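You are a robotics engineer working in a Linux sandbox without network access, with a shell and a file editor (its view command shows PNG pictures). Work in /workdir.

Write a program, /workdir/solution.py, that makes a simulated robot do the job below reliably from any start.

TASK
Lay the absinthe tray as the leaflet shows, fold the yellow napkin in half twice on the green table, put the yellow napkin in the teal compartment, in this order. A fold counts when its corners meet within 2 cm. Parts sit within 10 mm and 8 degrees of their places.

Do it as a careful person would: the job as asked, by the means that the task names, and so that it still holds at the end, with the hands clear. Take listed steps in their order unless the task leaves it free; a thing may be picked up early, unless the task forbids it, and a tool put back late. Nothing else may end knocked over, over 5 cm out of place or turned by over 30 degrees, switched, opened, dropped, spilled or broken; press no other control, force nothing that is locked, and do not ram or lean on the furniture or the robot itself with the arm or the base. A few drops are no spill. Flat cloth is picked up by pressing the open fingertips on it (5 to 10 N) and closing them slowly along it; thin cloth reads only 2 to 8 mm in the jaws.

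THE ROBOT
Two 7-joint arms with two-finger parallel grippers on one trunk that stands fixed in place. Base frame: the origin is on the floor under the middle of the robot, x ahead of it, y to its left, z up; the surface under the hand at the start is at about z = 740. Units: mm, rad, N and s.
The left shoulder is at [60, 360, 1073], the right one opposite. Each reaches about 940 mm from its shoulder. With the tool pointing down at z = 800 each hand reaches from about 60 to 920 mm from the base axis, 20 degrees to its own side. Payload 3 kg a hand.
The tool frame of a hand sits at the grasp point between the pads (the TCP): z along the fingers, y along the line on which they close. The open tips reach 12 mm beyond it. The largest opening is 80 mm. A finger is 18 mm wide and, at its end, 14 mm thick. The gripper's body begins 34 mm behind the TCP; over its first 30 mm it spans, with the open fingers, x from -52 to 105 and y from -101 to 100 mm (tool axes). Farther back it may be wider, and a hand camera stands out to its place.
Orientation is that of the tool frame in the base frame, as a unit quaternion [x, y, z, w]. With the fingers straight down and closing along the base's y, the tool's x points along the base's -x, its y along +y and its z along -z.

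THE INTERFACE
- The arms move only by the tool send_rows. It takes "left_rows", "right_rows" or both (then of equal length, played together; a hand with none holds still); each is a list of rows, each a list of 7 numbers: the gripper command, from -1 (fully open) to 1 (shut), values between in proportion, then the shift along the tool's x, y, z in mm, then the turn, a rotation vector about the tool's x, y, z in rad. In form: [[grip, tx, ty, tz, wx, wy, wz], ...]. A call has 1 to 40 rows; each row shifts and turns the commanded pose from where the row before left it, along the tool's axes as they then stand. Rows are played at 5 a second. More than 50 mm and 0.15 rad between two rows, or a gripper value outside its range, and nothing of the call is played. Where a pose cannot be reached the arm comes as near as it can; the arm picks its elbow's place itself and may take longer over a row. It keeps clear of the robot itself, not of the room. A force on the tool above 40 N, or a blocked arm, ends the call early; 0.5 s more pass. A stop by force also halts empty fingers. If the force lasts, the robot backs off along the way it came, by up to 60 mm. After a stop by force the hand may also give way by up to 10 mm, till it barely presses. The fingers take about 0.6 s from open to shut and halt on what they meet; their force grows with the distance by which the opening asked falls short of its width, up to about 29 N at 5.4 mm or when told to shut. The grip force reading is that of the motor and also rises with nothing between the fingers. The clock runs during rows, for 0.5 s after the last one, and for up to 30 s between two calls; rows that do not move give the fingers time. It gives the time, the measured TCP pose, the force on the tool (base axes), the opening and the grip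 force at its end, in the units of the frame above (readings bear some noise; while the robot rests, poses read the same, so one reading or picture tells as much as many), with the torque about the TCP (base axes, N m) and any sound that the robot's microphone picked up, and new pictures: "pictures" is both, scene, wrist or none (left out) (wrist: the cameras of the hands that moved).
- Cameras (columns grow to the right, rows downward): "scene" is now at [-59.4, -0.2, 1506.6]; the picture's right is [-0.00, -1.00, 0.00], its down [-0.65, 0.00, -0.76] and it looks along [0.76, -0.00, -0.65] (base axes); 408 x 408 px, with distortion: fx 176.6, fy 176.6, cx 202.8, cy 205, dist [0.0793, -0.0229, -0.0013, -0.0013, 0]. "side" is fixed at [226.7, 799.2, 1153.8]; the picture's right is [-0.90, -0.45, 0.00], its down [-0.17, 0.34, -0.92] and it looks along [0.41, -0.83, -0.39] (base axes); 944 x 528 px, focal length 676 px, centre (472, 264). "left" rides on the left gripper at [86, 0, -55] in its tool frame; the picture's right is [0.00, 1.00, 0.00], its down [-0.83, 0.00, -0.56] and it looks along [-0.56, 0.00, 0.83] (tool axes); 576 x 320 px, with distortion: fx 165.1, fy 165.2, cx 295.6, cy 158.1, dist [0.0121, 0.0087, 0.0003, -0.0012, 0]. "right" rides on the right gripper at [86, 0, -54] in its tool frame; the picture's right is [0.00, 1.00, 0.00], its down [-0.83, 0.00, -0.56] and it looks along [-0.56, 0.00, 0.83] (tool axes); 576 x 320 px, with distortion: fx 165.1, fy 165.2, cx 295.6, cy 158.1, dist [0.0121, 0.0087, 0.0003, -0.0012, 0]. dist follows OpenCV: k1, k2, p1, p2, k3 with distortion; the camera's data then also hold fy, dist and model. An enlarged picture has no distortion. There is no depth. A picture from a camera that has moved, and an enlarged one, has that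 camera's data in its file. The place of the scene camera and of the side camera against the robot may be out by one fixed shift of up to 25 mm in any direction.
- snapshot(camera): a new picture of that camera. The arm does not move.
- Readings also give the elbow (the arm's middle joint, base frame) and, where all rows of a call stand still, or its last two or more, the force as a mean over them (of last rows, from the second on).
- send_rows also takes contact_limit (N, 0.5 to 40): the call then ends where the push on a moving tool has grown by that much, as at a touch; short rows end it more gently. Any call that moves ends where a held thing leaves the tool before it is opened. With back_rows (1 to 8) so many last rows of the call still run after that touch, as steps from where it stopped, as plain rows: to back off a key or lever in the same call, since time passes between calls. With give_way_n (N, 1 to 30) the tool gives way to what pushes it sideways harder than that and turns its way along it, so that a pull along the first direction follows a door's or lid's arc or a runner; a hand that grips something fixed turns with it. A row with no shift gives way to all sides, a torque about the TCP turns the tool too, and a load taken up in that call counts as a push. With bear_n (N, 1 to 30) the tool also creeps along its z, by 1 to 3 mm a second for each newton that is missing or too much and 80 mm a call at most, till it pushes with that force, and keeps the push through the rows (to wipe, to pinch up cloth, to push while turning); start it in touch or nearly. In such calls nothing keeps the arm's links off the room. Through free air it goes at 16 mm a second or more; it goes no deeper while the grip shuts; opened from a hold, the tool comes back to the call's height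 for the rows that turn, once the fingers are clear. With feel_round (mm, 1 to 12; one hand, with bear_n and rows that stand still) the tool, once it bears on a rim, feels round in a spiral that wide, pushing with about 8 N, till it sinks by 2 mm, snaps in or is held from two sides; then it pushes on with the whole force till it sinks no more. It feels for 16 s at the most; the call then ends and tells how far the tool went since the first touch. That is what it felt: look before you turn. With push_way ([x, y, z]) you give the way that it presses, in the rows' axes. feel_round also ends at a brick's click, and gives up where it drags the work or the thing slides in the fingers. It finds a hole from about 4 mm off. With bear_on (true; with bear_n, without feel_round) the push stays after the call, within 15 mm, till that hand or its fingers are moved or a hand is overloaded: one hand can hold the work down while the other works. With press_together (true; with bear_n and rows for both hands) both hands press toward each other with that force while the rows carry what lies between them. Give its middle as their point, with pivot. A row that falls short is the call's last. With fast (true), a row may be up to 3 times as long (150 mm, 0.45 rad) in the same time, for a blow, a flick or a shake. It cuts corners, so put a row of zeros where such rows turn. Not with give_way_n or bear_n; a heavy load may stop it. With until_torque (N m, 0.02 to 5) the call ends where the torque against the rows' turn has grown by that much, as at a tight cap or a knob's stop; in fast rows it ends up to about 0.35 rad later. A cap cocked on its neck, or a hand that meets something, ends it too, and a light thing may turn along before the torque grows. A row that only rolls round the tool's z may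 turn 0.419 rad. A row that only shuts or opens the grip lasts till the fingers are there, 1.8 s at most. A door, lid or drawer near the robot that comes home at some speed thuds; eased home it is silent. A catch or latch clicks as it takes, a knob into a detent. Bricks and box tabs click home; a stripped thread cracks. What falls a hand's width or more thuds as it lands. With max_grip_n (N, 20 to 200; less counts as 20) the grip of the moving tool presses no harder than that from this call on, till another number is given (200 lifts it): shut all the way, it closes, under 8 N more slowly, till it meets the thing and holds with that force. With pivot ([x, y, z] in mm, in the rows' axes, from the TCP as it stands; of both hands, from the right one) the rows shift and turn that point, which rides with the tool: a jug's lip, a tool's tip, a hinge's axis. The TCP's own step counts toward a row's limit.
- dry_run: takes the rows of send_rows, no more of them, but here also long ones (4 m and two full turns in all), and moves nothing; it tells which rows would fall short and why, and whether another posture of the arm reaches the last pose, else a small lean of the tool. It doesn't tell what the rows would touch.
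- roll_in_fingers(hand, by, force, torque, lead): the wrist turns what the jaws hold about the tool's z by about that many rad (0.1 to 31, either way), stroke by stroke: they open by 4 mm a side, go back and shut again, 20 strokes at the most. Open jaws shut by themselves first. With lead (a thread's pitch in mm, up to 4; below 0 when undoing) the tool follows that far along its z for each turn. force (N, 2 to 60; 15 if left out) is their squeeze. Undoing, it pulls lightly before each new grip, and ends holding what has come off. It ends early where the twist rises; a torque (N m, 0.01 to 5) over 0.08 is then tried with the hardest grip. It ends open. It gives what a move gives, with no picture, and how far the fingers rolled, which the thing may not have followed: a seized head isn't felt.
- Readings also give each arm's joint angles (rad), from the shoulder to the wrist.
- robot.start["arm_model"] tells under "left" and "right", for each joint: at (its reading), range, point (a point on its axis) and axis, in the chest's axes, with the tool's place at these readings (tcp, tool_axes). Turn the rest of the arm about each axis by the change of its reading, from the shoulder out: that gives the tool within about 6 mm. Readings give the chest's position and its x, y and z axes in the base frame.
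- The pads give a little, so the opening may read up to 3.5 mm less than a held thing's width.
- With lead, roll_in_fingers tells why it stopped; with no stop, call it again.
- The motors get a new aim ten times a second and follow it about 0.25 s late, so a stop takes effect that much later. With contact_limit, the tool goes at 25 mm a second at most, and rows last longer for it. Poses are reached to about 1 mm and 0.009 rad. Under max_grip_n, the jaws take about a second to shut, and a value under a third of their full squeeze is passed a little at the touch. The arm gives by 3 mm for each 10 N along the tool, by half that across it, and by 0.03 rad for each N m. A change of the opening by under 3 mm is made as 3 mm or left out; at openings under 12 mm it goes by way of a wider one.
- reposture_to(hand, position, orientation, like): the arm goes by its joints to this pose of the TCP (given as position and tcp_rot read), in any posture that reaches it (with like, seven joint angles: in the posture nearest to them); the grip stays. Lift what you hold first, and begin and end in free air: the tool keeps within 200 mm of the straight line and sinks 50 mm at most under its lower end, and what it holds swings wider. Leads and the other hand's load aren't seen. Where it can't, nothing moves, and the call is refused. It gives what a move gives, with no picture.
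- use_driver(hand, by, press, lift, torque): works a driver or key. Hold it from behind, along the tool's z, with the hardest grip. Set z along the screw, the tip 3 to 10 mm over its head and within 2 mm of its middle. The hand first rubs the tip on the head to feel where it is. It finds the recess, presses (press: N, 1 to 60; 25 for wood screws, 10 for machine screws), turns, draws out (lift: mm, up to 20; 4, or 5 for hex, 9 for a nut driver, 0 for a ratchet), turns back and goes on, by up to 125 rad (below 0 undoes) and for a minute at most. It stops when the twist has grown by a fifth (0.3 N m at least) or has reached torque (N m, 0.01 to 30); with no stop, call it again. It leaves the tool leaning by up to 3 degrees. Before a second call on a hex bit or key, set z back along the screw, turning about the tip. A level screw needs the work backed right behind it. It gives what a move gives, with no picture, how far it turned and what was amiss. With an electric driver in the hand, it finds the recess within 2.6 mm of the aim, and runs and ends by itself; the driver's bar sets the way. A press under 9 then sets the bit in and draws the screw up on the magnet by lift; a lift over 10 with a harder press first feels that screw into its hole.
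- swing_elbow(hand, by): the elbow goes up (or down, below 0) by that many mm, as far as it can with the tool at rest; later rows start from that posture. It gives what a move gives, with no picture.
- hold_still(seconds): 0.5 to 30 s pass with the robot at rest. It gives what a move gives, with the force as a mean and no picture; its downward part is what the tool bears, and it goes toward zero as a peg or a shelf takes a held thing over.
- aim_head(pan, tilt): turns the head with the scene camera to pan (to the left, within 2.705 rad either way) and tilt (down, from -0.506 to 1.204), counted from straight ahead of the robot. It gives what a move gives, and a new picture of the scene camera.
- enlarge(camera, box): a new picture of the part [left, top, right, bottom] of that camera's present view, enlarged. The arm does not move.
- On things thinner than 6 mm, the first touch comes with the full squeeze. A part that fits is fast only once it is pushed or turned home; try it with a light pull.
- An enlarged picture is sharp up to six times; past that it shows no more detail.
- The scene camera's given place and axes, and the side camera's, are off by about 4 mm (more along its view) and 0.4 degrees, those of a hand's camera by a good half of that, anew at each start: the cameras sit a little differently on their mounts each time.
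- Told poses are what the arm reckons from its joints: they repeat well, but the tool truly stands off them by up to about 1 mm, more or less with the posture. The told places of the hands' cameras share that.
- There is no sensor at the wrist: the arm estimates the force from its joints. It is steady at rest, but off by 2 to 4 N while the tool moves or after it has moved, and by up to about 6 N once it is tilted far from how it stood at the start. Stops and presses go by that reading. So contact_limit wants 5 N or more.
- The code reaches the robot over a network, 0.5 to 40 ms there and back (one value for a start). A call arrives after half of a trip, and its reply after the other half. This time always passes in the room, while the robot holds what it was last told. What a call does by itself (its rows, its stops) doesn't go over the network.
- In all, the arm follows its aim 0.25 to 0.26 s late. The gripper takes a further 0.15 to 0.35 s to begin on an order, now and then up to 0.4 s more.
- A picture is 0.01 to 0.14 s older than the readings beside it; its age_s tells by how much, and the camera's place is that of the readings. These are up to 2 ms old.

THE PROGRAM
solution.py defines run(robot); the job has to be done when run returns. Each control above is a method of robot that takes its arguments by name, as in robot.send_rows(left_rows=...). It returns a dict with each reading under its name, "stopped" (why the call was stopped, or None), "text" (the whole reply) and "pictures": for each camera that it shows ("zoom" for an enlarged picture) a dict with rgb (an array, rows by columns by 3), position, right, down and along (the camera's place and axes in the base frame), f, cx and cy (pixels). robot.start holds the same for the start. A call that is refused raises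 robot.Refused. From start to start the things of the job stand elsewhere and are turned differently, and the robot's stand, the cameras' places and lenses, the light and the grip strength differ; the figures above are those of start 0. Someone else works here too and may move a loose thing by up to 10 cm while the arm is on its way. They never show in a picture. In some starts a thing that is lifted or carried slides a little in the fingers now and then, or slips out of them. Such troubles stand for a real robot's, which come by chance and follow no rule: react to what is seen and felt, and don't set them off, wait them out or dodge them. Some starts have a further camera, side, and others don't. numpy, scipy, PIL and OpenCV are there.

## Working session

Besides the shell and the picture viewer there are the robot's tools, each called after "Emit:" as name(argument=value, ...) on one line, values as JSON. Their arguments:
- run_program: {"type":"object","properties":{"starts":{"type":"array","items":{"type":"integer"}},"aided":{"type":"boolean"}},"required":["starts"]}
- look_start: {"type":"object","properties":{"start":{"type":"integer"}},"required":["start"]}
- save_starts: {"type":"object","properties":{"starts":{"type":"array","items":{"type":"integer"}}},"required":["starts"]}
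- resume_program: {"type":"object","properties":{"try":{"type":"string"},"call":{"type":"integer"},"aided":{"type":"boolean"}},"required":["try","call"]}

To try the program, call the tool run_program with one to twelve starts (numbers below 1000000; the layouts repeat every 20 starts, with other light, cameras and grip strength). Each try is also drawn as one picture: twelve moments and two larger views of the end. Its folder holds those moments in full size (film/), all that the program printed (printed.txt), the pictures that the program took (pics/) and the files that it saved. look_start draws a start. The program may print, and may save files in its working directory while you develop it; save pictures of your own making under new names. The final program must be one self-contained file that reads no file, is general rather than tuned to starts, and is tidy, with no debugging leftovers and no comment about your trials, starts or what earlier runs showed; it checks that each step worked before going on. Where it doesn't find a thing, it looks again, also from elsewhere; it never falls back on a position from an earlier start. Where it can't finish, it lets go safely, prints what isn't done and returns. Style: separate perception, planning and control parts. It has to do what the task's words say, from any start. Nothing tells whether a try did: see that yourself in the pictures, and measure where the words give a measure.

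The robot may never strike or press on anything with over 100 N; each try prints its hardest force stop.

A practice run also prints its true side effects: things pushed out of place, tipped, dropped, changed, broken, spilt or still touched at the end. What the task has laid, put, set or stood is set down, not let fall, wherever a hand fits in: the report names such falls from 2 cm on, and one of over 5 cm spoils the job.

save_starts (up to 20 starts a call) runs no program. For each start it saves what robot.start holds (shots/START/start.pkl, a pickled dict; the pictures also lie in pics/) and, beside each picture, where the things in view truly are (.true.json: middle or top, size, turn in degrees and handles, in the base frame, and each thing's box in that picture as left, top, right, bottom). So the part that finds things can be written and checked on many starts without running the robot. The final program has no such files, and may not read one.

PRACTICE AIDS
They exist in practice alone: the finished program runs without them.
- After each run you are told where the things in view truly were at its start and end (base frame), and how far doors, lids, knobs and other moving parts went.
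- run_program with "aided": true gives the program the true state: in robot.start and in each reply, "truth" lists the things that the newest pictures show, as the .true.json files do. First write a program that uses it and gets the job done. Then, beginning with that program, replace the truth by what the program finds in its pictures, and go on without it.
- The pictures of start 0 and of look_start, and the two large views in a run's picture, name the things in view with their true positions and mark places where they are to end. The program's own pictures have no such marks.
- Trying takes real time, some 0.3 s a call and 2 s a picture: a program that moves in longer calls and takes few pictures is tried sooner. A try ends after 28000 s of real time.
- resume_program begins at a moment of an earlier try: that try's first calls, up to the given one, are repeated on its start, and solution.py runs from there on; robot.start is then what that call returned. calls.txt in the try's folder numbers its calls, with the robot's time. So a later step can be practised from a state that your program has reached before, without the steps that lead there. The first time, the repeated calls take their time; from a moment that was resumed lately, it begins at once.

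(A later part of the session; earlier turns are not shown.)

Emit:
run_program(starts=[780,781,786,787,789,791,792,794,795,796,798,799], aided=true)

```text
start 780: the program ran to its end; ended at 557 s after 275 calls; force stops 1, the hardest at 40 N; side effects: none; picture: runs/084_start780/film.png
truly, at the start (base frame, mm): walnut serving tray middle [602.0, -323.0, 751.0], turned -109.0 degrees; corked water carafe middle [806.0, 349.0, 794.0], turned 2.0 degrees; green-rimmed saucer middle [556.0, 222.0, 749.0], turned -172.0 degrees; absinthe glass middle [692.0, 263.0, 803.0], turned -173.0 degrees; slotted spoon middle [488.0, 363.0, 760.0], turned -179.0 degrees; sugar cube middle [726.0, 91.0, 748.0], turned 171.0 degrees; yellow napkin middle [566.0, 4.0, 740.0], its own corners [[403.0, 154.0, 741.0], [416.0, -148.0, 741.0], [720.0, -141.0, 741.0], [706.0, 162.0, 741.0]], 100% lying open; green table top [720.0, 0.0, 740.0], turned -90.0 degrees; teal compartment top [539.0, -302.0, 746.0], turned -109.0 degrees; spoon rest middle [507.0, 363.0, 749.0], turned -89.0 degrees; leaflet middle [916.0, 16.0, 873.0], turned -89.0 degrees
truly, at the end (base frame, mm): walnut serving tray middle [602.0, -323.0, 751.0], turned -109.0 degrees; corked water carafe middle [679.0, -411.0, 800.0], turned -111.0 degrees; green-rimmed saucer middle [712.0, -315.0, 755.0], turned 112.0 degrees; absinthe glass middle [712.0, -315.0, 814.0], turned 139.0 degrees; slotted spoon middle [721.0, -293.0, 880.0], turned 72.0 degrees; sugar cube middle [713.0, -316.0, 888.0], turned -108.0 degrees; yellow napkin middle [536.0, -300.0, 750.0], its own corners [[497.0, -199.0, 747.0], [493.0, -206.0, 748.0], [487.0, -214.0, 749.0], [510.0, -216.0, 747.0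]], 28% lying open; green table top [720.0, 0.0, 740.0], turned -90.0 degrees; teal compartment top [539.0, -302.0, 746.0], turned -109.0 degrees
Looking again: stopped in row 25 (left hand): the force on the tool passed its limit at 40 N (the readings are from after the stop); the commanded pose is now the measured one

start 781: the program ran to its end; ended at 634 s after 312 calls; force stops 0; side effects: none; picture: runs/084_start781/film.png
truly, at the start (base frame, mm): walnut serving tray middle [505.0, -369.0, 751.0], turned -168.0 degrees; corked water carafe middle [699.0, 450.0, 794.0], turned -124.0 degrees; green-rimmed saucer middle [469.0, 252.0, 749.0], turned -116.0 degrees; absinthe glass middle [608.0, 264.0, 803.0], turned -152.0 degrees; slotted spoon middle [464.0, 412.0, 760.0], turned 166.0 degrees; sugar cube middle [714.0, 240.0, 748.0], turned 143.0 degrees; yellow napkin middle [516.0, 4.0, 740.0], its own corners [[353.0, 154.0, 741.0], [366.0, -148.0, 741.0], [670.0, -140.0, 741.0], [656.0, 162.0, 741.0]], 100% lying open; green table top [670.0, 0.0, 740.0], turned -90.0 degrees; teal compartment top [491.0, -305.0, 746.0], turned -168.0 degrees; leaflet middle [812.0, -128.0, 873.0], turned -93.0 degrees; spoon rest middle [482.0, 408.0, 749.0], turned -104.0 degrees
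truly, at the end (base frame, mm): walnut serving tray middle [505.0, -369.0, 751.0], turned -168.0 degrees; corked water carafe middle [466.0, -483.0, 800.0], turned 128.0 degrees; green-rimmed saucer middle [565.0, -461.0, 755.0], turned -59.0 degrees; absinthe glass middle [565.0, -461.0, 814.0], turned 176.0 degrees; slotted spoon middle [590.0, -455.0, 880.0], turned 12.0 degrees; sugar cube middle [566.0, -460.0, 888.0], turned 12.0 degrees; yellow napkin middle [488.0, -310.0, 749.0], its own corners [[431.0, -394.0, 748.0], [429.0, -386.0, 748.0], [436.0, -382.0, 749.0], [438.0, -387.0, 747.0]], 28% lying open; green table top [670.0, 0.0, 740.0], turned -90.0 degrees; teal compartment top [491.0, -305.0, 746.0], turned -168.0 degrees; leaflet middle [812.0, -128.0, 873.0], turned -93.0 degrees
Looking again: stopped in row 5 (right hand): the held thing left the tool; the commanded pose is now the measured one
Looking again: stopped in row 4 (right hand): the held thing left the tool; the commanded pose is now the measured one

start 786: the program ran to its end; ended at 111 s after 73 calls; force stops 0; side effects: none; picture: runs/084_start786/film.png
truly, at the start (base frame, mm): walnut serving tray middle [735.0, -216.0, 751.0], turned 93.0 degrees; corked water carafe middle [835.0, 354.0, 794.0], turned -136.0 degrees; green-rimmed saucer middle [537.0, 326.0, 749.0], turned -85.0 degrees; absinthe glass middle [679.0, 325.0, 803.0], turned 152.0 degrees; slotted spoon middle [670.0, 492.0, 760.0], turned 158.0 degrees; sugar cube middle [779.0, 287.0, 748.0], turned -101.0 degrees; yellow napkin middle [688.0, 95.0, 740.0], its own corners [[524.0, 244.0, 741.0], [539.0, -59.0, 741.0], [843.0, -48.0, 741.0], [827.0, 254.0, 741.0]], 100%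 lying open; green table top [820.0, 100.0, 740.0], turned -90.0 degrees; teal compartment top [801.0, -212.0, 746.0], turned 93.0 degrees
truly, at the end (base frame, mm): walnut serving tray middle [742.0, -257.0, 751.0], turned 101.0 degrees; corked water carafe middle [765.0, 335.0, 767.0], turned -70.0 degrees; green-rimmed saucer middle [537.0, 326.0, 749.0], turned -85.0 degrees; absinthe glass middle [679.0, 325.0, 803.0], turned 152.0 degrees; slotted spoon middle [670.0, 492.0, 760.0], turned 158.0 degrees; sugar cube middle [853.0, 376.0, 748.0], turned -90.0 degrees; yellow napkin middle [688.0, 95.0, 740.0], its own corners [[524.0, 244.0, 741.0], [539.0, -59.0, 741.0], [843.0, -48.0, 741.0], [827.0, 254.0, 741.0]], 100% lying open; green table top [820.0, 100.0, 740.0], turned -90.0 degrees; teal compartment top [807.0, -244.0, 746.0], turned 101.0 degrees; spoon rest middle [687.0, 485.0, 749.0], turned -112.0 degrees; leaflet middle [1010.0, 135.0, 873.0], turned -90.0 degrees
Looking again: the tray has moved
Not done: laying the tray, the first fold, the second fold, putting the napkin in the teal compartment (not found: carafe)

start 787: the program ran to its end; ended at 495 s after 249 calls; force stops 0; side effects: none; picture: runs/084_start787/film.png
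truly, at the start (base frame, mm): walnut serving tray middle [583.0, -261.0, 751.0], turned -38.0 degrees; corked water carafe middle [751.0, 308.0, 794.0], turned -127.0 degrees; green-rimmed saucer middle [449.0, 334.0, 749.0], turned 87.0 degrees; absinthe glass middle [599.0, 298.0, 803.0], turned 3.0 degrees; slotted spoon middle [633.0, 493.0, 760.0], turned 153.0 degrees; sugar cube middle [726.0, 194.0, 748.0], turned 96.0 degrees; yellow napkin middle [566.0, 104.0, 740.0], its own corners [[403.0, 254.0, 741.0], [416.0, -48.0, 741.0], [720.0, -41.0, 741.0], [706.0, 262.0, 741.0]], 100% lying open; green table top [720.0, 100.0, 740.0], turned -90.0 degrees; teal compartment top [543.0, -313.0, 746.0], turned -38.0 degrees; spoon rest middle [650.0, 484.0, 749.0], turned -117.0 degrees; leaflet middle [954.0, 15.0, 873.0], turned -91.0 degrees
truly, at the end (base frame, mm): walnut serving tray middle [583.0, -261.0, 751.0], turned -38.0 degrees; corked water carafe middle [694.0, -217.0, 800.0], turned -135.0 degrees; green-rimmed saucer middle [613.0, -152.0, 755.0], turned 136.0 degrees; absinthe glass middle [615.0, -151.0, 814.0], turned -35.0 degrees; slotted spoon middle [594.0, -138.0, 880.0], turned 142.0 degrees; sugar cube middle [615.0, -153.0, 888.0], turned 52.0 degrees; yellow napkin middle [544.0, -323.0, 749.0], its own corners [[530.0, -222.0, 747.0], [530.0, -227.0, 748.0], [528.0, -231.0, 750.0], [535.0, -230.0, 747.0]], 28% lying open; green table top [720.0, 100.0, 740.0], turned -90.0 degrees; teal compartment top [543.0, -313.0, 746.0], turned -38.0 degrees
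Looking again: stopped in row 4 (right hand): the held thing left the tool; the commanded pose is now the measured one

start 789: the program ran to its end; ended at 526 s after 261 calls; force stops 0; side effects: none; picture: runs/084_start789/film.png
truly, at the start (base frame, mm): walnut serving tray middle [630.0, -337.0, 751.0], turned 90.0 degrees; corked water carafe middle [709.0, 185.0, 794.0], turned -177.0 degrees; green-rimmed saucer middle [546.0, 192.0, 749.0], turned -92.0 degrees; absinthe glass middle [867.0, 294.0, 803.0], turned 91.0 degrees; slotted spoon middle [633.0, 335.0, 760.0], turned -171.0 degrees; sugar cube middle [735.0, 13.0, 748.0], turned -12.0 degrees; yellow napkin middle [566.0, -46.0, 740.0], its own corners [[403.0, 104.0, 741.0], [416.0, -198.0, 741.0], [720.0, -191.0, 741.0], [706.0, 112.0, 741.0]], 100% lying open; green table top [720.0, -50.0, 740.0], turned -90.0 degrees; teal compartment top [696.0, -337.0, 746.0], turned 90.0 degrees; spoon rest middle [652.0, 338.0, 749.0], turned -81.0 degrees
truly, at the end (base frame, mm): walnut serving tray middle [630.0, -337.0, 751.0], turned 90.0 degrees; corked water carafe middle [529.0, -274.0, 800.0], turned 137.0 degrees; green-rimmed saucer middle [527.0, -378.0, 755.0], turned -156.0 degrees; absinthe glass middle [526.0, -377.0, 814.0], turned 75.0 degrees; slotted spoon middle [528.0, -402.0, 880.0], turned -90.0 degrees; sugar cube middle [527.0, -376.0, 888.0], turned 0.0 degrees; yellow napkin middle [695.0, -343.0, 749.0], its own corners [[628.0, -267.0, 747.0], [632.0, -269.0, 749.0], [635.0, -276.0, 758.0], [635.0, -271.0, 747.0]], 27% lying open; green table top [720.0, -50.0, 740.0], turned -90.0 degrees; teal compartment top [696.0, -337.0, 746.0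], turned 90.0 degrees; leaflet middle [957.0, -159.0, 873.0], turned -89.0 degrees
Looking again: the saucer is not where it was

start 791: the program ran to its end; ended at 606 s after 287 calls; force stops 0; side effects: none; picture: runs/084_start791/film.png
truly, at the start (base frame, mm): walnut serving tray middle [773.0, -477.0, 751.0], turned -77.0 degrees; corked water carafe middle [876.0, 352.0, 794.0], turned -53.0 degrees; green-rimmed saucer middle [600.0, 179.0, 749.0], turned -96.0 degrees; absinthe glass middle [862.0, 211.0, 803.0], turned 103.0 degrees; slotted spoon middle [656.0, 335.0, 760.0], turned -159.0 degrees; sugar cube middle [871.0, -65.0, 748.0], turned -76.0 degrees; yellow napkin middle [666.0, -46.0, 740.0], its own corners [[503.0, 104.0, 741.0], [516.0, -198.0, 741.0], [820.0, -191.0, 741.0], [806.0, 112.0, 741.0]], 100% lying open; green table top [820.0, -50.0, 740.0], turned -90.0 degrees; teal compartment top [709.0, -491.0, 746.0], turned -77.0 degrees; spoon rest middle [674.0, 342.0, 749.0], turned -69.0 degrees
truly, at the end (base frame, mm): walnut serving tray middle [773.0, -477.0, 751.0], turned -77.0 degrees; corked water carafe middle [886.0, -513.0, 800.0], turned -160.0 degrees; green-rimmed saucer middle [865.0, -419.0, 755.0], turned 173.0 degrees; absinthe glass middle [867.0, -418.0, 814.0], turned -3.0 degrees; slotted spoon middle [860.0, -393.0, 880.0], turned 103.0 degrees; sugar cube middle [864.0, -417.0, 888.0], turned -167.0 degrees; yellow napkin middle [701.0, -489.0, 750.0], its own corners [[759.0, -405.0, 748.0], [759.0, -408.0, 749.0], [750.0, -410.0, 750.0], [756.0, -416.0, 747.0]], 27% lying open; green table top [820.0, -50.0, 740.0], turned -90.0 degrees; teal compartment top [709.0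, -491.0, 746.0], turned -77.0 degrees
Looking again: stopped in row 5 (right hand): the held thing left the tool; the commanded pose is now the measured one

start 792: the program ran to its end; ended at 454 s after 286 calls; force stops 1, the hardest at 40 N; side effects: none; picture: runs/084_start792/film.png
truly, at the start (base frame, mm): walnut serving tray middle [486.0, -429.0, 751.0], turned 130.0 degrees; corked water carafe middle [352.0, 402.0, 794.0], turned -109.0 degrees; green-rimmed saucer middle [345.0, 202.0, 749.0], turned -92.0 degrees; absinthe glass middle [468.0, 235.0, 803.0], turned 92.0 degrees; slotted spoon middle [536.0, 337.0, 760.0], turned 177.0 degrees; sugar cube middle [481.0, 42.0, 749.0], turned -70.0 degrees; yellow napkin middle [466.0, -46.0, 740.0], its own corners [[303.0, 104.0, 741.0], [316.0, -198.0, 741.0], [620.0, -191.0, 741.0], [606.0, 112.0, 741.0]], 100% lying open; green table top [620.0, -50.0, 740.0], turned -90.0 degrees; teal compartment top [536.0, -387.0, 746.0], turned 130.0 degrees; leaflet middle [779.0, 69.0, 873.0], turned -85.0 degrees; spoon rest middle [555.0, 336.0, 749.0], turned -93.0 degrees
truly, at the end (base frame, mm): walnut serving tray middle [486.0, -429.0, 751.0], turned 130.0 degrees; corked water carafe middle [366.0, -446.0, 800.0], turned -40.0 degrees; green-rimmed saucer middle [466.0, -486.0, 765.0], turned 106.0 degrees; absinthe glass middle [468.0, 235.0, 803.0], turned 92.0 degrees; slotted spoon middle [536.0, 337.0, 760.0], turned 177.0 degrees; sugar cube middle [481.0, 42.0, 749.0], turned -70.0 degrees; yellow napkin middle [466.0, -46.0, 740.0], its own corners [[303.0, 104.0, 741.0], [316.0, -198.0, 741.0], [620.0, -191.0, 741.0], [606.0, 112.0, 741.0]], 100%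 lying open; green table top [620.0, -50.0, 740.0], turned -90.0 degrees; teal compartment top [536.0, -387.0, 746.0], turned 130.0 degrees
Looking again: stopped in row 37 (right hand): the held thing left the tool; the commanded pose is now the measured one
Looking again: the saucer is not where it was
Looking again: the fingers met something over the saucer
Looking again: the fingers met something over the saucer
Looking again: the fingers met something over the saucer
Not done: laying the tray, the first fold, the second fold, putting the napkin in the teal compartment (given up after 40 tries)

start 794: the program ran to its end; ended at 909 s after 497 calls; force stops 1, the hardest at 40 N; side effects: none; picture: runs/084_start794/film.png
truly, at the start (base frame, mm): walnut serving tray middle [670.0, -493.0, 751.0], turned 170.0 degrees; corked water carafe middle [777.0, 154.0, 794.0], turned 41.0 degrees; green-rimmed saucer middle [512.0, 159.0, 749.0], turned -90.0 degrees; absinthe glass middle [660.0, 154.0, 803.0], turned 139.0 degrees; slotted spoon middle [608.0, 261.0, 760.0], turned -177.0 degrees; sugar cube middle [758.0, 344.0, 748.0], turned 115.0 degrees; yellow napkin middle [604.0, -77.0, 740.0], its own corners [[454.0, 86.0, 741.0], [442.0, -216.0, 741.0], [745.0, -234.0, 741.0], [757.0, 69.0, 741.0]], 100% lying open; green table top [770.0, -100.0, 740.0], turned -90.0 degrees; teal compartment top [681.0, -428.0, 746.0], turned 170.0 degrees; spoon rest middle [627.0, 262.0, 749.0], turned -87.0 degrees
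truly, at the end (base frame, mm): walnut serving tray middle [670.0, -493.0, 751.0], turned 170.0 degrees; corked water carafe middle [594.0, -583.0, 800.0], turned -149.0 degrees; green-rimmed saucer middle [693.0, -601.0, 755.0], turned -40.0 degrees; absinthe glass middle [692.0, -602.0, 814.0], turned 69.0 degrees; slotted spoon middle [717.0, -607.0, 880.0], turned -10.0 degrees; sugar cube middle [692.0, -602.0, 888.0], turned -10.0 degrees; yellow napkin middle [789.0, 71.0, 745.0], its own corners [[750.0, -27.0, 742.0], [751.0, -21.0, 743.0], [755.0, -17.0, 744.0], [754.0, -16.0, 741.0]], 27% lying open; green table top [770.0, -100.0, 740.0], turned -90.0 degrees; teal compartment top [681.0, -428.0, 746.0], turned 170.0 degrees; leaflet middle [944.0, -132.0, 873.0], turned -91.0 degrees; spoon rest middle [627.0, 262.0, 749.0], turned -87.0 degrees
Looking again: stopped in row 4 (right hand): the held thing left the tool; the commanded pose is now the measured one
Looking again: stopped in row 4 (right hand): the held thing left the tool; the commanded pose is now the measured one
Looking again: stopped in row 5 (right hand): the held thing left the tool; the commanded pose is now the measured one
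Looking again: stopped in row 5 (right hand): the held thing left the tool; the commanded pose is now the measured one
Looking again: stopped in row 5 (right hand): the held thing left the tool; the commanded pose is now the measured one
Looking again: stopped in row 24 (left hand): the force on the tool passed its limit at 40 N (the readings are from after the stop); the commanded pose is now the measured one
Looking again: the left hand fell short
Looking again: the left hand fell short
Looking again: the left hand fell short
Looking again: the left hand fell short
Looking again: the left hand fell short
Not done: putting the napkin in the teal compartment (given up after 6 tries)

start 795: the program ran to its end; ended at 1051 s after 714 calls; force stops 0; side effects: none; picture: runs/084_start795/film.png
truly, at the start (base frame, mm): walnut serving tray middle [714.0, -431.0, 751.0], turned -134.0 degrees; corked water carafe middle [783.0, 160.0, 794.0], turned -89.0 degrees; green-rimmed saucer middle [554.0, 225.0, 749.0], turned -180.0 degrees; absinthe glass middle [689.0, 157.0, 803.0], turned -100.0 degrees; slotted spoon middle [689.0, 346.0, 760.0], turned -164.0 degrees; sugar cube middle [807.0, 54.0, 749.0], turned -4.0 degrees; yellow napkin middle [666.0, -46.0, 740.0], its own corners [[503.0, 104.0, 741.0], [516.0, -198.0, 741.0], [820.0, -190.0, 741.0], [806.0, 112.0, 741.0]], 100% lying open; green table top [820.0, -50.0, 740.0], turned -90.0 degrees; teal compartment top [666.0, -385.0, 746.0], turned -134.0 degrees; spoon rest middle [707.0, 351.0, 749.0], turned -74.0 degrees
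truly, at the end (base frame, mm): walnut serving tray middle [714.0, -431.0, 751.0], turned -134.0 degrees; corked water carafe middle [746.0, -547.0, 800.0], turned -39.0 degrees; green-rimmed saucer middle [815.0, -472.0, 755.0], turned 124.0 degrees; absinthe glass middle [817.0, -474.0, 814.0], turned -113.0 degrees; slotted spoon middle [789.0, -404.0, 760.0], turned 20.0 degrees; sugar cube middle [807.0, 54.0, 749.0], turned -4.0 degrees; yellow napkin middle [666.0, -44.0, 740.0], its own corners [[503.0, 104.0, 741.0], [518.0, -195.0, 741.0], [817.0, -188.0, 741.0], [806.0, 112.0, 741.0]], 100% lying open; green table top [820.0, -50.0, 740.0], turned -90.0 degrees; teal compartment top [666.0, -385.0, 746.0], turned -134.0 degrees; spoon rest middle [707.0, 351.0, 749.0], turned -74.0 degrees; leaflet middle [965.0, 36.0, 873.0], turned -93.0 degrees
Looking again: the spoon is not where it was put
Looking again: no way to bring the spoon to its place
Looking again: no way to bring the spoon to its place
Looking again: no way to bring the spoon to its place
Looking again: no way to bring the spoon to its place
Looking again: no way to bring the spoon to its place
Looking again: no way to bring the spoon to its place
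Looking again: no way to bring the spoon to its place
Looking again: no way to bring the spoon to its place
Looking again: no way to bring the spoon to its place
Looking again: no way to bring the spoon to its place
Looking again: no way to bring the spoon to its place
Looking again: no way to bring the spoon to its place
Looking again: no way to bring the spoon to its place
Looking again: no way to bring the spoon to its place
Looking again: no way to bring the spoon to its place
Looking again: no way to bring the spoon to its place
Looking again: no way to bring the spoon to its place
Looking again: no way to bring the spoon to its place
Looking again: no way to bring the spoon to its place
Looking again: no way to bring the spoon to its place
Looking again: no way to bring the spoon to its place
Looking again: no way to bring the spoon to its place
Looking again: no way to bring the spoon to its place
Looking again: no way to bring the spoon to its place
Looking again: no way to bring the spoon to its place
Looking again: no way to bring the spoon to its place
Looking again: no way to bring the spoon to its place
Looking again: no way to bring the spoon to its place
Looking again: no way to bring the spoon to its place
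Looking again: no way to bring the spoon to its place
Looking again: no way to bring the spoon to its place
Looking again: no way to bring the spoon to its place
Looking again: no way to bring the spoon to its place
Looking again: no way to bring the spoon to its place
Not done: laying the tray, the first fold, the second fold, putting the napkin in the teal compartment (given up after 40 tries)

start 796: the program ran to its end; ended at 420 s after 210 calls; force stops 0; side effects: none; picture: runs/084_start796/film.png
truly, at the start (base frame, mm): walnut serving tray middle [512.0, -321.0, 751.0], turned -108.0 degrees; corked water carafe middle [667.0, 34.0, 794.0], turned -122.0 degrees; green-rimmed saucer middle [380.0, 251.0, 749.0], turned -102.0 degrees; absinthe glass middle [553.0, 250.0, 803.0], turned -118.0 degrees; slotted spoon middle [449.0, 366.0, 760.0], turned 177.0 degrees; sugar cube middle [411.0, 94.0, 749.0], turned 61.0 degrees; yellow napkin middle [466.0, 4.0, 740.0], its own corners [[303.0, 154.0, 741.0], [316.0, -148.0, 741.0], [620.0, -141.0, 741.0], [606.0, 162.0, 741.0]], 100% lying open; green table top [620.0, 0.0, 740.0], turned -90.0 degrees; teal compartment top [449.0, -300.0, 746.0], turned -108.0 degrees; spoon rest middle [468.0, 365.0, 749.0], turned -93.0 degrees; leaflet middle [853.0, 12.0, 873.0], turned -89.0 degrees
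truly, at the end (base frame, mm): walnut serving tray middle [512.0, -321.0, 751.0], turned -108.0 degrees; corked water carafe middle [594.0, -409.0, 800.0], turned -154.0 degrees; green-rimmed saucer middle [625.0, -316.0, 755.0], turned 167.0 degrees; absinthe glass middle [623.0, -314.0, 814.0], turned -165.0 degrees; slotted spoon middle [630.0, -291.0, 880.0], turned 73.0 degrees; sugar cube middle [623.0, -315.0, 888.0], turned 73.0 degrees; yellow napkin middle [445.0, -297.0, 750.0], its own corners [[539.0, -263.0, 747.0], [537.0, -259.0, 747.0], [528.0, -256.0, 754.0], [528.0, -273.0, 747.0]], 27% lying open; green table top [620.0, 0.0, 740.0], turned -90.0 degrees; teal compartment top [449.0, -300.0, 746.0], turned -108.0 degrees

start 798: the program ran to its end; ended at 1472 s after 779 calls; force stops 0; side effects: none; picture: runs/084_start798/film.png
truly, at the start (base frame, mm): walnut serving tray middle [585.0, -408.0, 751.0], turned -163.0 degrees; corked water carafe middle [656.0, 218.0, 794.0], turned 92.0 degrees; green-rimmed saucer middle [439.0, 247.0, 749.0], turned 176.0 degrees; absinthe glass middle [709.0, 381.0, 803.0], turned -34.0 degrees; slotted spoon middle [436.0, 395.0, 760.0], turned 161.0 degrees; sugar cube middle [531.0, 63.0, 749.0], turned 179.0 degrees; yellow napkin middle [516.0, 4.0, 740.0], its own corners [[353.0, 154.0, 741.0], [366.0, -148.0, 741.0], [670.0, -140.0, 741.0], [656.0, 162.0, 741.0]], 100% lying open; green table top [670.0, 0.0, 740.0], turned -90.0 degrees; teal compartment top [565.0, -345.0, 746.0], turned -163.0 degrees; leaflet middle [884.0, 79.0, 873.0], turned -87.0 degrees; spoon rest middle [454.0, 389.0, 749.0], turned -109.0 degrees
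truly, at the end (base frame, mm): walnut serving tray middle [585.0, -408.0, 751.0], turned -163.0 degrees; corked water carafe middle [555.0, -525.0, 800.0], turned 49.0 degrees; green-rimmed saucer middle [655.0, -496.0, 755.0], turned -178.0 degrees; absinthe glass middle [654.0, -495.0, 814.0], turned -103.0 degrees; slotted spoon middle [677.0, -488.0, 880.0], turned 17.0 degrees; sugar cube middle [653.0, -494.0, 888.0], turned 107.0 degrees; yellow napkin middle [558.0, -350.0, 749.0], its own corners [[510.0, -444.0, 748.0], [515.0, -436.0, 749.0], [524.0, -431.0, 760.0], [516.0, -432.0, 747.0]], 28% lying open; green table top [670.0, 0.0, 740.0], turned -90.0 degrees; teal compartment top [565.0, -345.0, 746.0], turned -163.0 degrees
Looking again: stopped in row 4 (right hand): the held thing left the tool; the commanded pose is now the measured one
Looking again: stopped in row 5 (right hand): the held thing left the tool; the commanded pose is now the measured one
Looking again: stopped in row 5 (right hand): the held thing left the tool; the commanded pose is now the measured one
Looking again: stopped in row 4 (right hand): the held thing left the tool; the commanded pose is now the measured one
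Looking again: stopped in row 4 (right hand): the held thing left the tool; the commanded pose is now the measured one
Looking again: stopped in row 7 (right hand): the held thing left the tool; the commanded pose is now the measured one
Looking again: stopped in row 5 (right hand): the held thing left the tool; the commanded pose is now the measured one
Looking again: stopped in row 5 (right hand): the held thing left the tool; the commanded pose is now the measured one
Looking again: stopped in row 4 (right hand): the held thing left the tool; the commanded pose is now the measured one
Looking again: stopped in row 4 (right hand): the held thing left the tool; the commanded pose is now the measured one
Looking again: stopped in row 5 (right hand): the held thing left the tool; the commanded pose is now the measured one
Looking again: stopped in row 5 (right hand): the held thing left the tool; the commanded pose is now the measured one
Looking again: the saucer is not in the fingers
Looking again: stopped in row 5 (right hand): the held thing left the tool; the commanded pose is now the measured one
Looking again: stopped in row 4 (right hand): the held thing left the tool; the commanded pose is now the measured one
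Looking again: stopped in row 3 (right hand): the held thing left the tool; the commanded pose is now the measured one
Looking again: stopped in row 14 (left hand): the held thing left the tool; the commanded pose is now the measured one
Looking again: stopped in row 8 (right hand): the held thing left the tool; the commanded pose is now the measured one

start 799: the program ran to its end; ended at 477 s after 235 calls; force stops 0; side effects: none; picture: runs/084_start799/film.png
truly, at the start (base frame, mm): walnut serving tray middle [637.0, -381.0, 751.0], turned -22.0 degrees; corked water carafe middle [810.0, 212.0, 794.0], turned 175.0 degrees; green-rimmed saucer middle [526.0, 243.0, 749.0], turned -25.0 degrees; absinthe glass middle [634.0, 485.0, 803.0], turned 75.0 degrees; slotted spoon middle [543.0, 376.0, 760.0], turned 177.0 degrees; sugar cube middle [776.0, 412.0, 748.0], turned 60.0 degrees; yellow napkin middle [616.0, 4.0, 740.0], its own corners [[453.0, 154.0, 741.0], [466.0, -148.0, 741.0], [770.0, -141.0, 741.0], [756.0, 162.0, 741.0]], 100% lying open; green table top [770.0, 0.0, 740.0], turned -90.0 degrees; teal compartment top [612.0, -442.0, 746.0], turned -22.0 degrees; spoon rest middle [562.0, 375.0, 749.0], turned -93.0 degrees
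truly, at the end (base frame, mm): walnut serving tray middle [637.0, -381.0, 751.0], turned -22.0 degrees; corked water carafe middle [733.0, -308.0, 800.0], turned 122.0 degrees; green-rimmed saucer middle [640.0, -268.0, 755.0], turned -107.0 degrees; absinthe glass middle [640.0, -268.0, 814.0], turned 53.0 degrees; slotted spoon middle [616.0, -258.0, 880.0], turned 158.0 degrees; sugar cube middle [640.0, -269.0, 888.0], turned 67.0 degrees; yellow napkin middle [609.0, -432.0, 749.0], its own corners [[565.0, -338.0, 748.0], [567.0, -343.0, 749.0], [562.0, -355.0, 750.0], [571.0, -346.0, 747.0]], 28% lying open; green table top [770.0, 0.0, 740.0], turned -90.0 degrees; teal compartment top [612.0, -442.0, 746.0], turned -22.0 degrees
```

```bash
cd /workdir; for f in runs/084*/log.txt; do echo "== $f"; grep -h -E 'NAP (strip|folded.*B \[|over|diagonal|lies|end)|LANE' $f | cut -c1-150; done
```

```text
== runs/084_start780/log.txt
LANE F 369.55 [495.5,-80.] later 0.4 cpu 0.6 #151
NAP strip 0.49 y -23 [[1,1],[-6,-7],[-306,-7],[-302,-4]] hang 28 #168
NAP folded S 11.7 [[-4,3],[7,-1],[0,-2],[-3,1]] way -137 B [[12,-2],[9,-13],[7,-6],[10,-3]] #193
NAP folded S 12.0 [[-4,3],[7,-1],[0,-2],[-3,0]] way -121 B [[-87,50],[-75,49],[-82,46],[-85,48]] #225
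NAP over S 12.1 [[-4,3],[7,-1],[-1,-3],[-2,0]] hang 31 y 165 #259
NAP diagonal 86.2 off -105.1 #263
NAP end S 23.2 [[-3,9],[15,-2],[-7,-8],[-5,1]] True centre [-0.3,-3.9,4.] t 557.40 #275
NAP lies centre [2.9,2.6,4.] corners [102.2,-2.2,1.8] way 116 #275
== runs/084_start781/log.txt
LANE F 319.16 [445.2,-60.] later 1.7 cpu 0.6 #224
NAP strip 0.50 y -4 [[0,1],[-10,-5],[-307,-6],[-303,-2]] hang 28 #241
NAP folded S 11.2 [[-6,0],[3,-6],[2,2],[1,5]] way -135 B [[9,1],[3,-9],[11,-7],[14,-6]] #266
NAP over S 12.2 [[-6,0],[4,-6],[1,2],[1,4]] hang 33 y 124 #297
NAP diagonal -7.5 off 4.3 #301
NAP end S 13.0 [[-6,4],[-1,-4],[5,-3],[2,4]] True centre [4.4,4.8,3.] t 633.80 #312
NAP lies centre [6.4,0.3,3.] corners [100.9,-3.4,2.] way -123 #312
== runs/084_start786/log.txt
== runs/084_start787/log.txt
LANE F 370.02 [496.,40.] later 1.7 cpu 0.7 #153
NAP strip 0.50 y 95 [[1,1],[-8,-7],[-305,-9],[-302,-5]] hang 26 #173
NAP folded S 10.8 [[-4,3],[5,-2],[-1,-3],[-1,1]] way -139 B [[16,-3],[10,-12],[10,-6],[14,-6]] #200
NAP over S 11.2 [[-4,3],[6,-2],[-1,-2],[-1,1]] hang 29 y 237 #234
NAP diagonal -7.6 off 0.2 #238
NAP end S 9.7 [[-4,4],[5,1],[0,-4],[-1,0]] True centre [7.4,-6.9,3.] t 494.60 #249
NAP lies centre [-10.1,-0.4,3.] corners [86.3,1.1,2.] way 97 #249
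== runs/084_start789/log.txt
LANE F 369.79 [495.8,-60.] later 0.2 cpu 0.7 #172
NAP strip 0.50 y -4 [[1,2],[-8,-5],[-306,-10],[-302,-5]] hang 28 #188
NAP folded S 11.2 [[-5,1],[6,-4],[1,-1],[-2,3]] way -137 B [[11,-2],[6,-12],[9,-7],[13,-5]] #213
NAP over S 11.2 [[-4,1],[5,-4],[0,0],[-1,3]] hang 27 y 163 #246
NAP diagonal -11.7 off 0.8 #250
NAP end S 15.8 [[-5,3],[3,0],[3,-5],[-1,2]] True centre [-6.,1.,3.] t 525.60 #261
NAP lies centre [-3.5,4.9,3.] corners [91.7,-1.9,4.2] way 135 #261
== runs/084_start791/log.txt
LANE F 468.56 [594.6,-40.] later 1.7 cpu 0.7 #200
NAP strip 0.49 y 18 [[1,0],[-6,-8],[-304,-6],[-302,-3]] hang 28 #217
NAP folded S 13.0 [[-6,-3],[6,-5],[0,2],[0,7]] way -136 B [[6,-1],[3,-12],[10,-8],[15,-8]] #242
NAP over S 13.3 [[-6,-3],[6,-6],[0,2],[0,6]] hang 38 y 92 #272
NAP diagonal 6.5 off -4.7 #276
NAP end S 11.4 [[-4,4],[6,-1],[-1,-6],[-1,3]] True centre [-4.5,-6.9,4.] t 605.60 #287
NAP lies centre [-1.7,8.,4.] corners [94.7,3.4,2.5] way 58 #287
== runs/084_start792/log.txt
== runs/084_start794/log.txt
LANE F 419.28 [545.3,-60.] later 1.0 cpu 0.5 #290
NAP strip 0.49 y -3 [[0,1],[-11,-6],[-305,-9],[-303,-5]] hang 29 #309
NAP folded S 12.8 [[-7,3],[2,-6],[4,-2],[2,4]] way -133 B [[28,0],[19,-9],[23,-11],[29,-9]] #334
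NAP folded S 13.5 [[-7,3],[2,-6],[4,-1],[1,5]] way -130 B [[-65,49],[-54,40],[-54,45],[-57,51]] #364
NAP folded S 12.7 [[-7,4],[2,-6],[4,-2],[2,4]] way -156 B [[-26,-31],[-14,-26],[-16,-23],[-23,-23]] #392
NAP folded S 11.4 [[-6,3],[3,-4],[2,-3],[1,4]] way -112 B [[89,-93],[92,-82],[92,-83],[86,-87]] #422
NAP folded S 11.8 [[-5,5],[3,-3],[2,-4],[0,2]] way -112 B [[88,-93],[92,-82],[94,-83],[89,-87]] #448
NAP folded S 12.1 [[-5,5],[3,-3],[2,-4],[0,2]] way -112 B [[88,-93],[93,-82],[94,-83],[89,-87]] #475
== runs/084_start795/log.txt
== runs/084_start796/log.txt
LANE F 269.50 [395.5,-60.] later 1.1 cpu 0.7 #114
NAP strip 0.49 y -4 [[1,1],[-8,-7],[-306,-11],[-302,-7]] hang 29 #133
NAP folded S 20.1 [[-6,3],[7,-1],[2,-6],[-4,4]] way -140 B [[32,-4],[26,-16],[22,-11],[32,-6]] #159
NAP over S 21.0 [[-5,4],[7,-1],[2,-6],[-4,4]] hang 36 y 165 #194
NAP diagonal -7.9 off 1.9 #199
NAP end S 18.4 [[-2,6],[11,0],[-4,-7],[-5,2]] True centre [-2.1,-5.1,4.] t 420.40 #210
NAP lies centre [-2.1,5.1,4.] corners [91.8,-4.3,2.8] way 27 #210
== runs/084_start798/log.txt
LANE F 319.65 [445.7,-60.] later 0.2 cpu 0.6 #686
NAP strip 0.49 y -5 [[1,1],[-5,-8],[-304,-9],[-302,-7]] hang 29 #703
NAP folded S 13.6 [[-5,6],[4,0],[2,-6],[-1,0]] way -139 B [[34,-3],[28,-12],[22,-9],[28,-7]] #728
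NAP over S 14.6 [[-5,6],[5,1],[2,-6],[-1,0]] hang 40 y 74 #764
NAP diagonal 3.5 off -0.8 #768
NAP end S 22.6 [[-6,9],[4,-1],[2,-9],[0,1]] True centre [8.9,2.6,3.] t 1471.80 #779
NAP lies centre [8.1,-4.4,3.] corners [103.4,-1.,5.] way -118 #779
== runs/084_start799/log.txt
LANE F 420.45 [546.5,-60.] later 0.9 cpu 0.7 #145
NAP strip 0.50 y -4 [[0,0],[-9,-7],[-308,-8],[-303,-6]] hang 27 #163
NAP folded S 10.8 [[-3,3],[6,-2],[-2,-2],[-1,1]] way -138 B [[14,-1],[8,-11],[9,-3],[12,-3]] #187
NAP over S 11.7 [[-4,3],[7,-2],[-2,-2],[-1,1]] hang 39 y 39 #220
NAP diagonal 8.5 off -0.6 #224
NAP end S 17.4 [[-4,7],[5,1],[-1,-10],[0,3]] True centre [-6.9,8.2,3.] t 476.90 #235
NAP lies centre [10.7,-1.,3.] corners [107.,4.6,2.5] way 113 #235
```

```bash
cd /workdir; cut -c1-230 runs/084_start786/log.txt; echo ======; grep -B8 -A3 'force on the tool' runs/084_start780/log.txt | cut -c1-250
```

```text
  rec table fit 0.93 err [-5.9,-0.,0.,0.] cpu 1.15 #12
  rec leaflet fit 0.78 err [7.6,1.1,0.,0.2] cpu 1.23 #12
  rec tray fit 0.84 err [3.1,-0.2,0.,0.4] cpu 3.01 #12
  rec rest fit 0.79 err [3.,-0.2,0.,-0.1] cpu 1.42 #12
  rec saucer fit 0.89 err [2.4,0.6,0.,-0.] cpu 0.61 #12
  rec carafe fit 0.53 err [2.5,0.3,0.,0.] cpu 0.61 #12
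  rec spoon fit 0.59 err [0.4,-0.,0.,-0.5] cpu 2.22 #12
  rec cube fit 0.56 err [3.8,1.1,0.,3.] cpu 1.06 #12
  rec glass fit 0.38 err [2.2,0.4,0.,-0.] cpu 1.15 #12
  see tray 1 10 fit 0.71 err [2.7,0.7,0.,0.5] moved 1 #18
PLAN carafe left cost 0.0 spot None yaw -45 pitch 0 rel roll 0 spin 180 cpu 0.3 #18
  see carafe 1 35 fit 0.80 err [0.2,-0.3,0.,0.] moved 2 #22
  see carafe 1 35 fit 0.71 err [0.4,-0.5,0.,0.] moved 0 #24
  HASMOVED tray best 0.51 [2.9,-1.6,0.,-0.4] open 22.40 #31
  STOP left stopped in row 3 (left hand): the force on the tool changed by as much [-0.8,0.2,35.] [834.6,353.7,867.,-0.8,0.,0.] [0.1,1.,-0.1,1.1,0.1,1.1,-0.8] [] #33
  STOP left stopped in row 4 (left hand): the force on the tool changed by as much [-0.7,0.4,35.2] [834.7,353.9,867.2,-0.8,0.,0.] [0.1,1.,-0.1,1.1,0.1,1.1,-0.8] [] #34
PRINT Looking again: the tray has moved #37
  see leaflet 8 12 fit 0.77 err [7.8,2.,0.,0.6] moved 1 #51
  rec leaflet fit 0.77 err [7.6,1.1,0.,0.2] cpu 0.40 #51
  MISS tray 8 12 fit 0.46 err [4.3,17.8,0.,6.4] moved 25 #51
  rec tray fit 0.84 err [2.7,-0.6,0.,0.5] cpu 3.29 #51
  see rest 8 12 fit 0.77 err [2.8,-0.3,0.,0.1] moved 0 #51
  rec rest fit 0.77 err [3.,-0.2,0.,-0.1] cpu 0.07 #51
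  see saucer 8 12 fit 0.88 err [2.2,0.6,0.,-0.] moved 0 #51
  rec saucer fit 0.88 err [2.4,0.6,0.,-0.] cpu 0.04 #51
  MISS carafe 8 12 fit 0.05 err [56.7,11.3,11.,-0.] moved 15 #51
  NOTFOUND carafe fit 0.13 err [70.4,18.5,11.,-0.] cpu 0.59 #51
  see spoon 8 12 fit 0.58 err [0.8,1.1,0.,-0.8] moved 1 #51
  rec spoon fit 0.58 err [0.4,-0.,0.,-0.5] cpu 0.08 #51
  MISS cube 8 12 fit 0.06 err [-64.3,-72.8,0.,13.6] moved 16 #51
  rec cube fit 0.42 err [4.8,1.3,0.,0.4] cpu 1.07 #51
  see glass 8 12 fit 0.34 err [2.,0.5,0.,-0.] moved 0 #51
  rec glass fit 0.34 err [2.2,0.4,0.,-0.] cpu 0.06 #51
  see leaflet 8 12 fit 0.72 err [7.2,0.6,0.,0.4] moved 1 #62
  rec leaflet fit 0.72 err [7.6,1.1,0.,0.2] cpu 0.38 #62
  see tray 8 12 fit 0.86 err [3.,0.,0.,0.2] moved 1 #62
  rec tray fit 0.86 err [2.7,-0.6,0.,0.5] cpu 0.34 #62
  see rest 8 12 fit 0.81 err [2.8,0.1,0.,0.1] moved 0 #62
  rec rest fit 0.81 err [3.,-0.2,0.,-0.1] cpu 0.08 #62
  see saucer 8 12 fit 0.89 err [2.4,0.6,0.,-0.] moved 0 #62
  rec saucer fit 0.89 err [2.4,0.6,0.,-0.] cpu 0.04 #62
  MISS carafe 8 12 fit 0.07 err [54.5,22.3,11.,-0.] moved 16 #62
  NOTFOUND carafe fit 0.18 err [70.4,18.5,11.,-0.] cpu 0.59 #62
  see spoon 8 12 fit 0.59 err [0.8,0.6,0.,-0.9] moved 1 #62
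  rec spoon fit 0.59 err [0.4,-0.,0.,-0.5] cpu 0.08 #62
  see cube 8 12 fit 0.53 err [3.9,1.,0.,1.7] moved 1 #62
  rec cube fit 0.53 err [4.8,1.3,0.,0.4] cpu 0.04 #62
  see glass 8 12 fit 0.33 err [2.1,0.9,0.,-0.] moved 0 #62
  rec glass fit 0.33 err [2.2,0.4,0.,-0.] cpu 0.06 #62
  see leaflet 8 12 fit 0.74 err [8.,1.2,0.,0.5] moved 0 #73
  rec leaflet fit 0.74 err [7.6,1.1,0.,0.2] cpu 0.38 #73
  see tray 8 12 fit 0.84 err [3.3,-0.7,0.,0.5] moved 1 #73
  rec tray fit 0.84 err [2.7,-0.6,0.,0.5] cpu 0.34 #73
  see rest 8 12 fit 0.80 err [3.1,0.,0.,0.] moved 0 #73
  rec rest fit 0.80 err [3.,-0.2,0.,-0.1] cpu 0.08 #73
  see saucer 8 12 fit 0.89 err [2.4,0.5,0.,-0.] moved 0 #73
  rec saucer fit 0.89 err [2.4,0.6,0.,-0.] cpu 0.04 #73
  MISS carafe 8 12 fit 0.04 err [64.,18.1,11.,-0.] moved 6 #73
  NOTFOUND carafe fit 0.14 err [70.4,18.5,11.,-0.] cpu 0.61 #73
  see spoon 8 12 fit 0.58 err [0.3,0.1,0.,-0.5] moved 0 #73
  rec spoon fit 0.58 err [0.4,-0.,0.,-0.5] cpu 0.07 #73
  see cube 8 12 fit 0.49 err [4.7,1.1,0.,2.6] moved 0 #73
  rec cube fit 0.49 err [4.7,1.1,0.,2.6] cpu 0.04 #73
  see glass 8 12 fit 0.36 err [2.3,0.7,0.,-0.] moved 0 #73
  rec glass fit 0.36 err [2.2,0.4,0.,-0.] cpu 0.06 #73
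PRINT Not done: laying the tray, the first fold, the second fold, putting the napkin in the teal compartment (not found: carafe) #73
======
  see tray 1 10 fit 0.68 err [-0.9,-0.2,0.,0.5] moved 2 #16
PLAN carafe left cost 0.1 spot [669.4,-60.,741.,-1.9] yaw 0 pitch 0 rel roll 0 spin 30 cpu 0.5 #16
  see carafe 1 35 fit 0.79 err [-0.4,-0.4,0.,-0.] moved 1 #20
  see carafe 1 35 fit 0.73 err [0.6,-0.4,0.,-0.] moved 1 #22
PLAN carafe right cost 0.0 spot None yaw 72 pitch 0 rel roll 0 spin 150 cpu 0.2 #33
  see carafe 1 35 fit 0.74 err [-0.9,-1.4,1.,-0.] moved 1 #38
  see carafe 1 35 fit 0.68 err [-0.7,-1.4,1.,-0.] moved 0 #40
  stays tray best 0.59 [-0.6,-0.5,0.,-0.] open 27.00 #46
  STOP right stopped in row 8 (right hand): the force on the tool changed by as muc [0.3,-0.8,3.] [680.4,-415.1,841.,0.7,-0.,0.] [-0.1,0.5,-0.,1.9,0.,0.7,-0.8] [] #48
  STOP right stopped in row 2 (right hand): the force on the tool changed by as muc [0.5,0.1,3.2] [680.6,-414.2,841.2,0.7,-0.,-0.] [-0.1,0.5,-0.,1.9,0.,0.7,-0.8] [] #49
  see carafe 1 14 fit 0.55 err [-1.,-0.6,0.,0.] moved 3 #53
LAID carafe misfit 0.34 true [-3.3,-2.3,0.,-0.] t 107.80 #53
PLAN saucer right cost 6.1 spot None yaw 90 pitch 0 rel roll 36 spin 120 cpu 0.3 #53
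  see saucer 1 35 fit 0.98 err [-0.8,-0.2,0.,0.] moved 2 #56
  see saucer 1 35 fit 0.77 err [-1.2,-0.7,0.,0.] moved 1 #58
  STOP right stopped in row 4 (right hand): the force on the tool changed by as muc [0.8,0.1,0.6] [503.1,221.4,761.7,1.6,-0.,0.4] [1.1,0.9,-0.1,1.5,-0.4,0.5,-0.2] [] #60
  stays tray best 0.42 [-1.3,-0.2,0.,0.4] open 3.40 #64
  see saucer 1 14 fit 0.89 err [-0.5,-0.2,0.,0.] moved 3 #70
LAID saucer misfit 0.35 true [-3.9,-2.4,0.,-0.] t 139.00 #70
PLAN glass left cost 0.0 spot [559.4,210.,740.,-1.9] yaw -60 pitch 0 rel roll 0 spin 45 cpu 0.3 #70
  see glass 1 35 fit 0.45 err [1.,0.4,0.,-0.] moved 1 #76
  see glass 1 35 fit 0.40 err [1.,0.2,0.,-0.] moved 0 #78
  STOP left stopped in row 8 (left hand): the force on the tool changed by as much [0.7,0.3,0.7] [560.1,210.3,858.7,-1.1,0.,0.] [0.,0.3,0.2,2.3,-0.1,0.5,-0.7] [] #85
PLAN glass right cost 0.0 spot None yaw 87 pitch 0 rel roll 0 spin 150 cpu 0.1 #88
  see glass 1 35 fit 0.47 err [-0.2,-0.7,0.,-0.] moved 1 #92
  see glass 1 35 fit 0.46 err [-0.5,-1.5,0.,-0.] moved 1 #94
--
NAP pinch 2.20 2.20 #156
NAP strip 0.49 y -23 [[1,1],[-6,-7],[-306,-7],[-302,-4]] hang 28 #168
NAP clamp True 2.20 2.20 lean 27 F [1.,-0.4,2.1] #178
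  STOP left None [-1.,0.8,-4.3] [359.3,39.2,770.6,-1.6,0.,-0.5] [1.,0.4,-0.2,2.5,-1.7,0.2,1.] [] #179
NAP B [-16.7,7.] -0.9 [[0,0],[-2,-12]] #183
  STOP left None [-1.6,0.2,-5.2] [608.3,49.,818.7,-1.6,0.,0.2] [0.,0.8,0.5,1.7,-0.3,0.9,-0.9] [] #186
  REFUSED reposture right [608.1,-76.8,940.4,1.6,0.,-0.2] #188
NAP folded S 11.7 [[-4,3],[7,-1],[0,-2],[-3,1]] way -137 B [[12,-2],[9,-13],[7,-6],[10,-3]] #193
  STOP left stopped in row 25 (left hand): the force on the tool passed its limit  [2.3,-74.9,-0.6] [714.1,13.2,752.9,-0.5,-0.,-0.] [0.7,1.1,-0.3,1.3,0.3,0.9,-0.2] [] #199
PRINT Looking again: stopped in row 25 (left hand): the force on the tool passed its limit at 40 N (the readings are from after the stop); the commanded pose is now the measured one #200
  see leaflet 8 12 fit 0.88 err [2.8,-1.,0.,0.] moved 0 #217
  rec leaflet fit 0.88 err [2.6,-0.9,0.,-0.] cpu 0.37 #217
  see tray 8 12 fit 0.68 err [2.1,0.3,0.,-0.1] moved 3 #217
```

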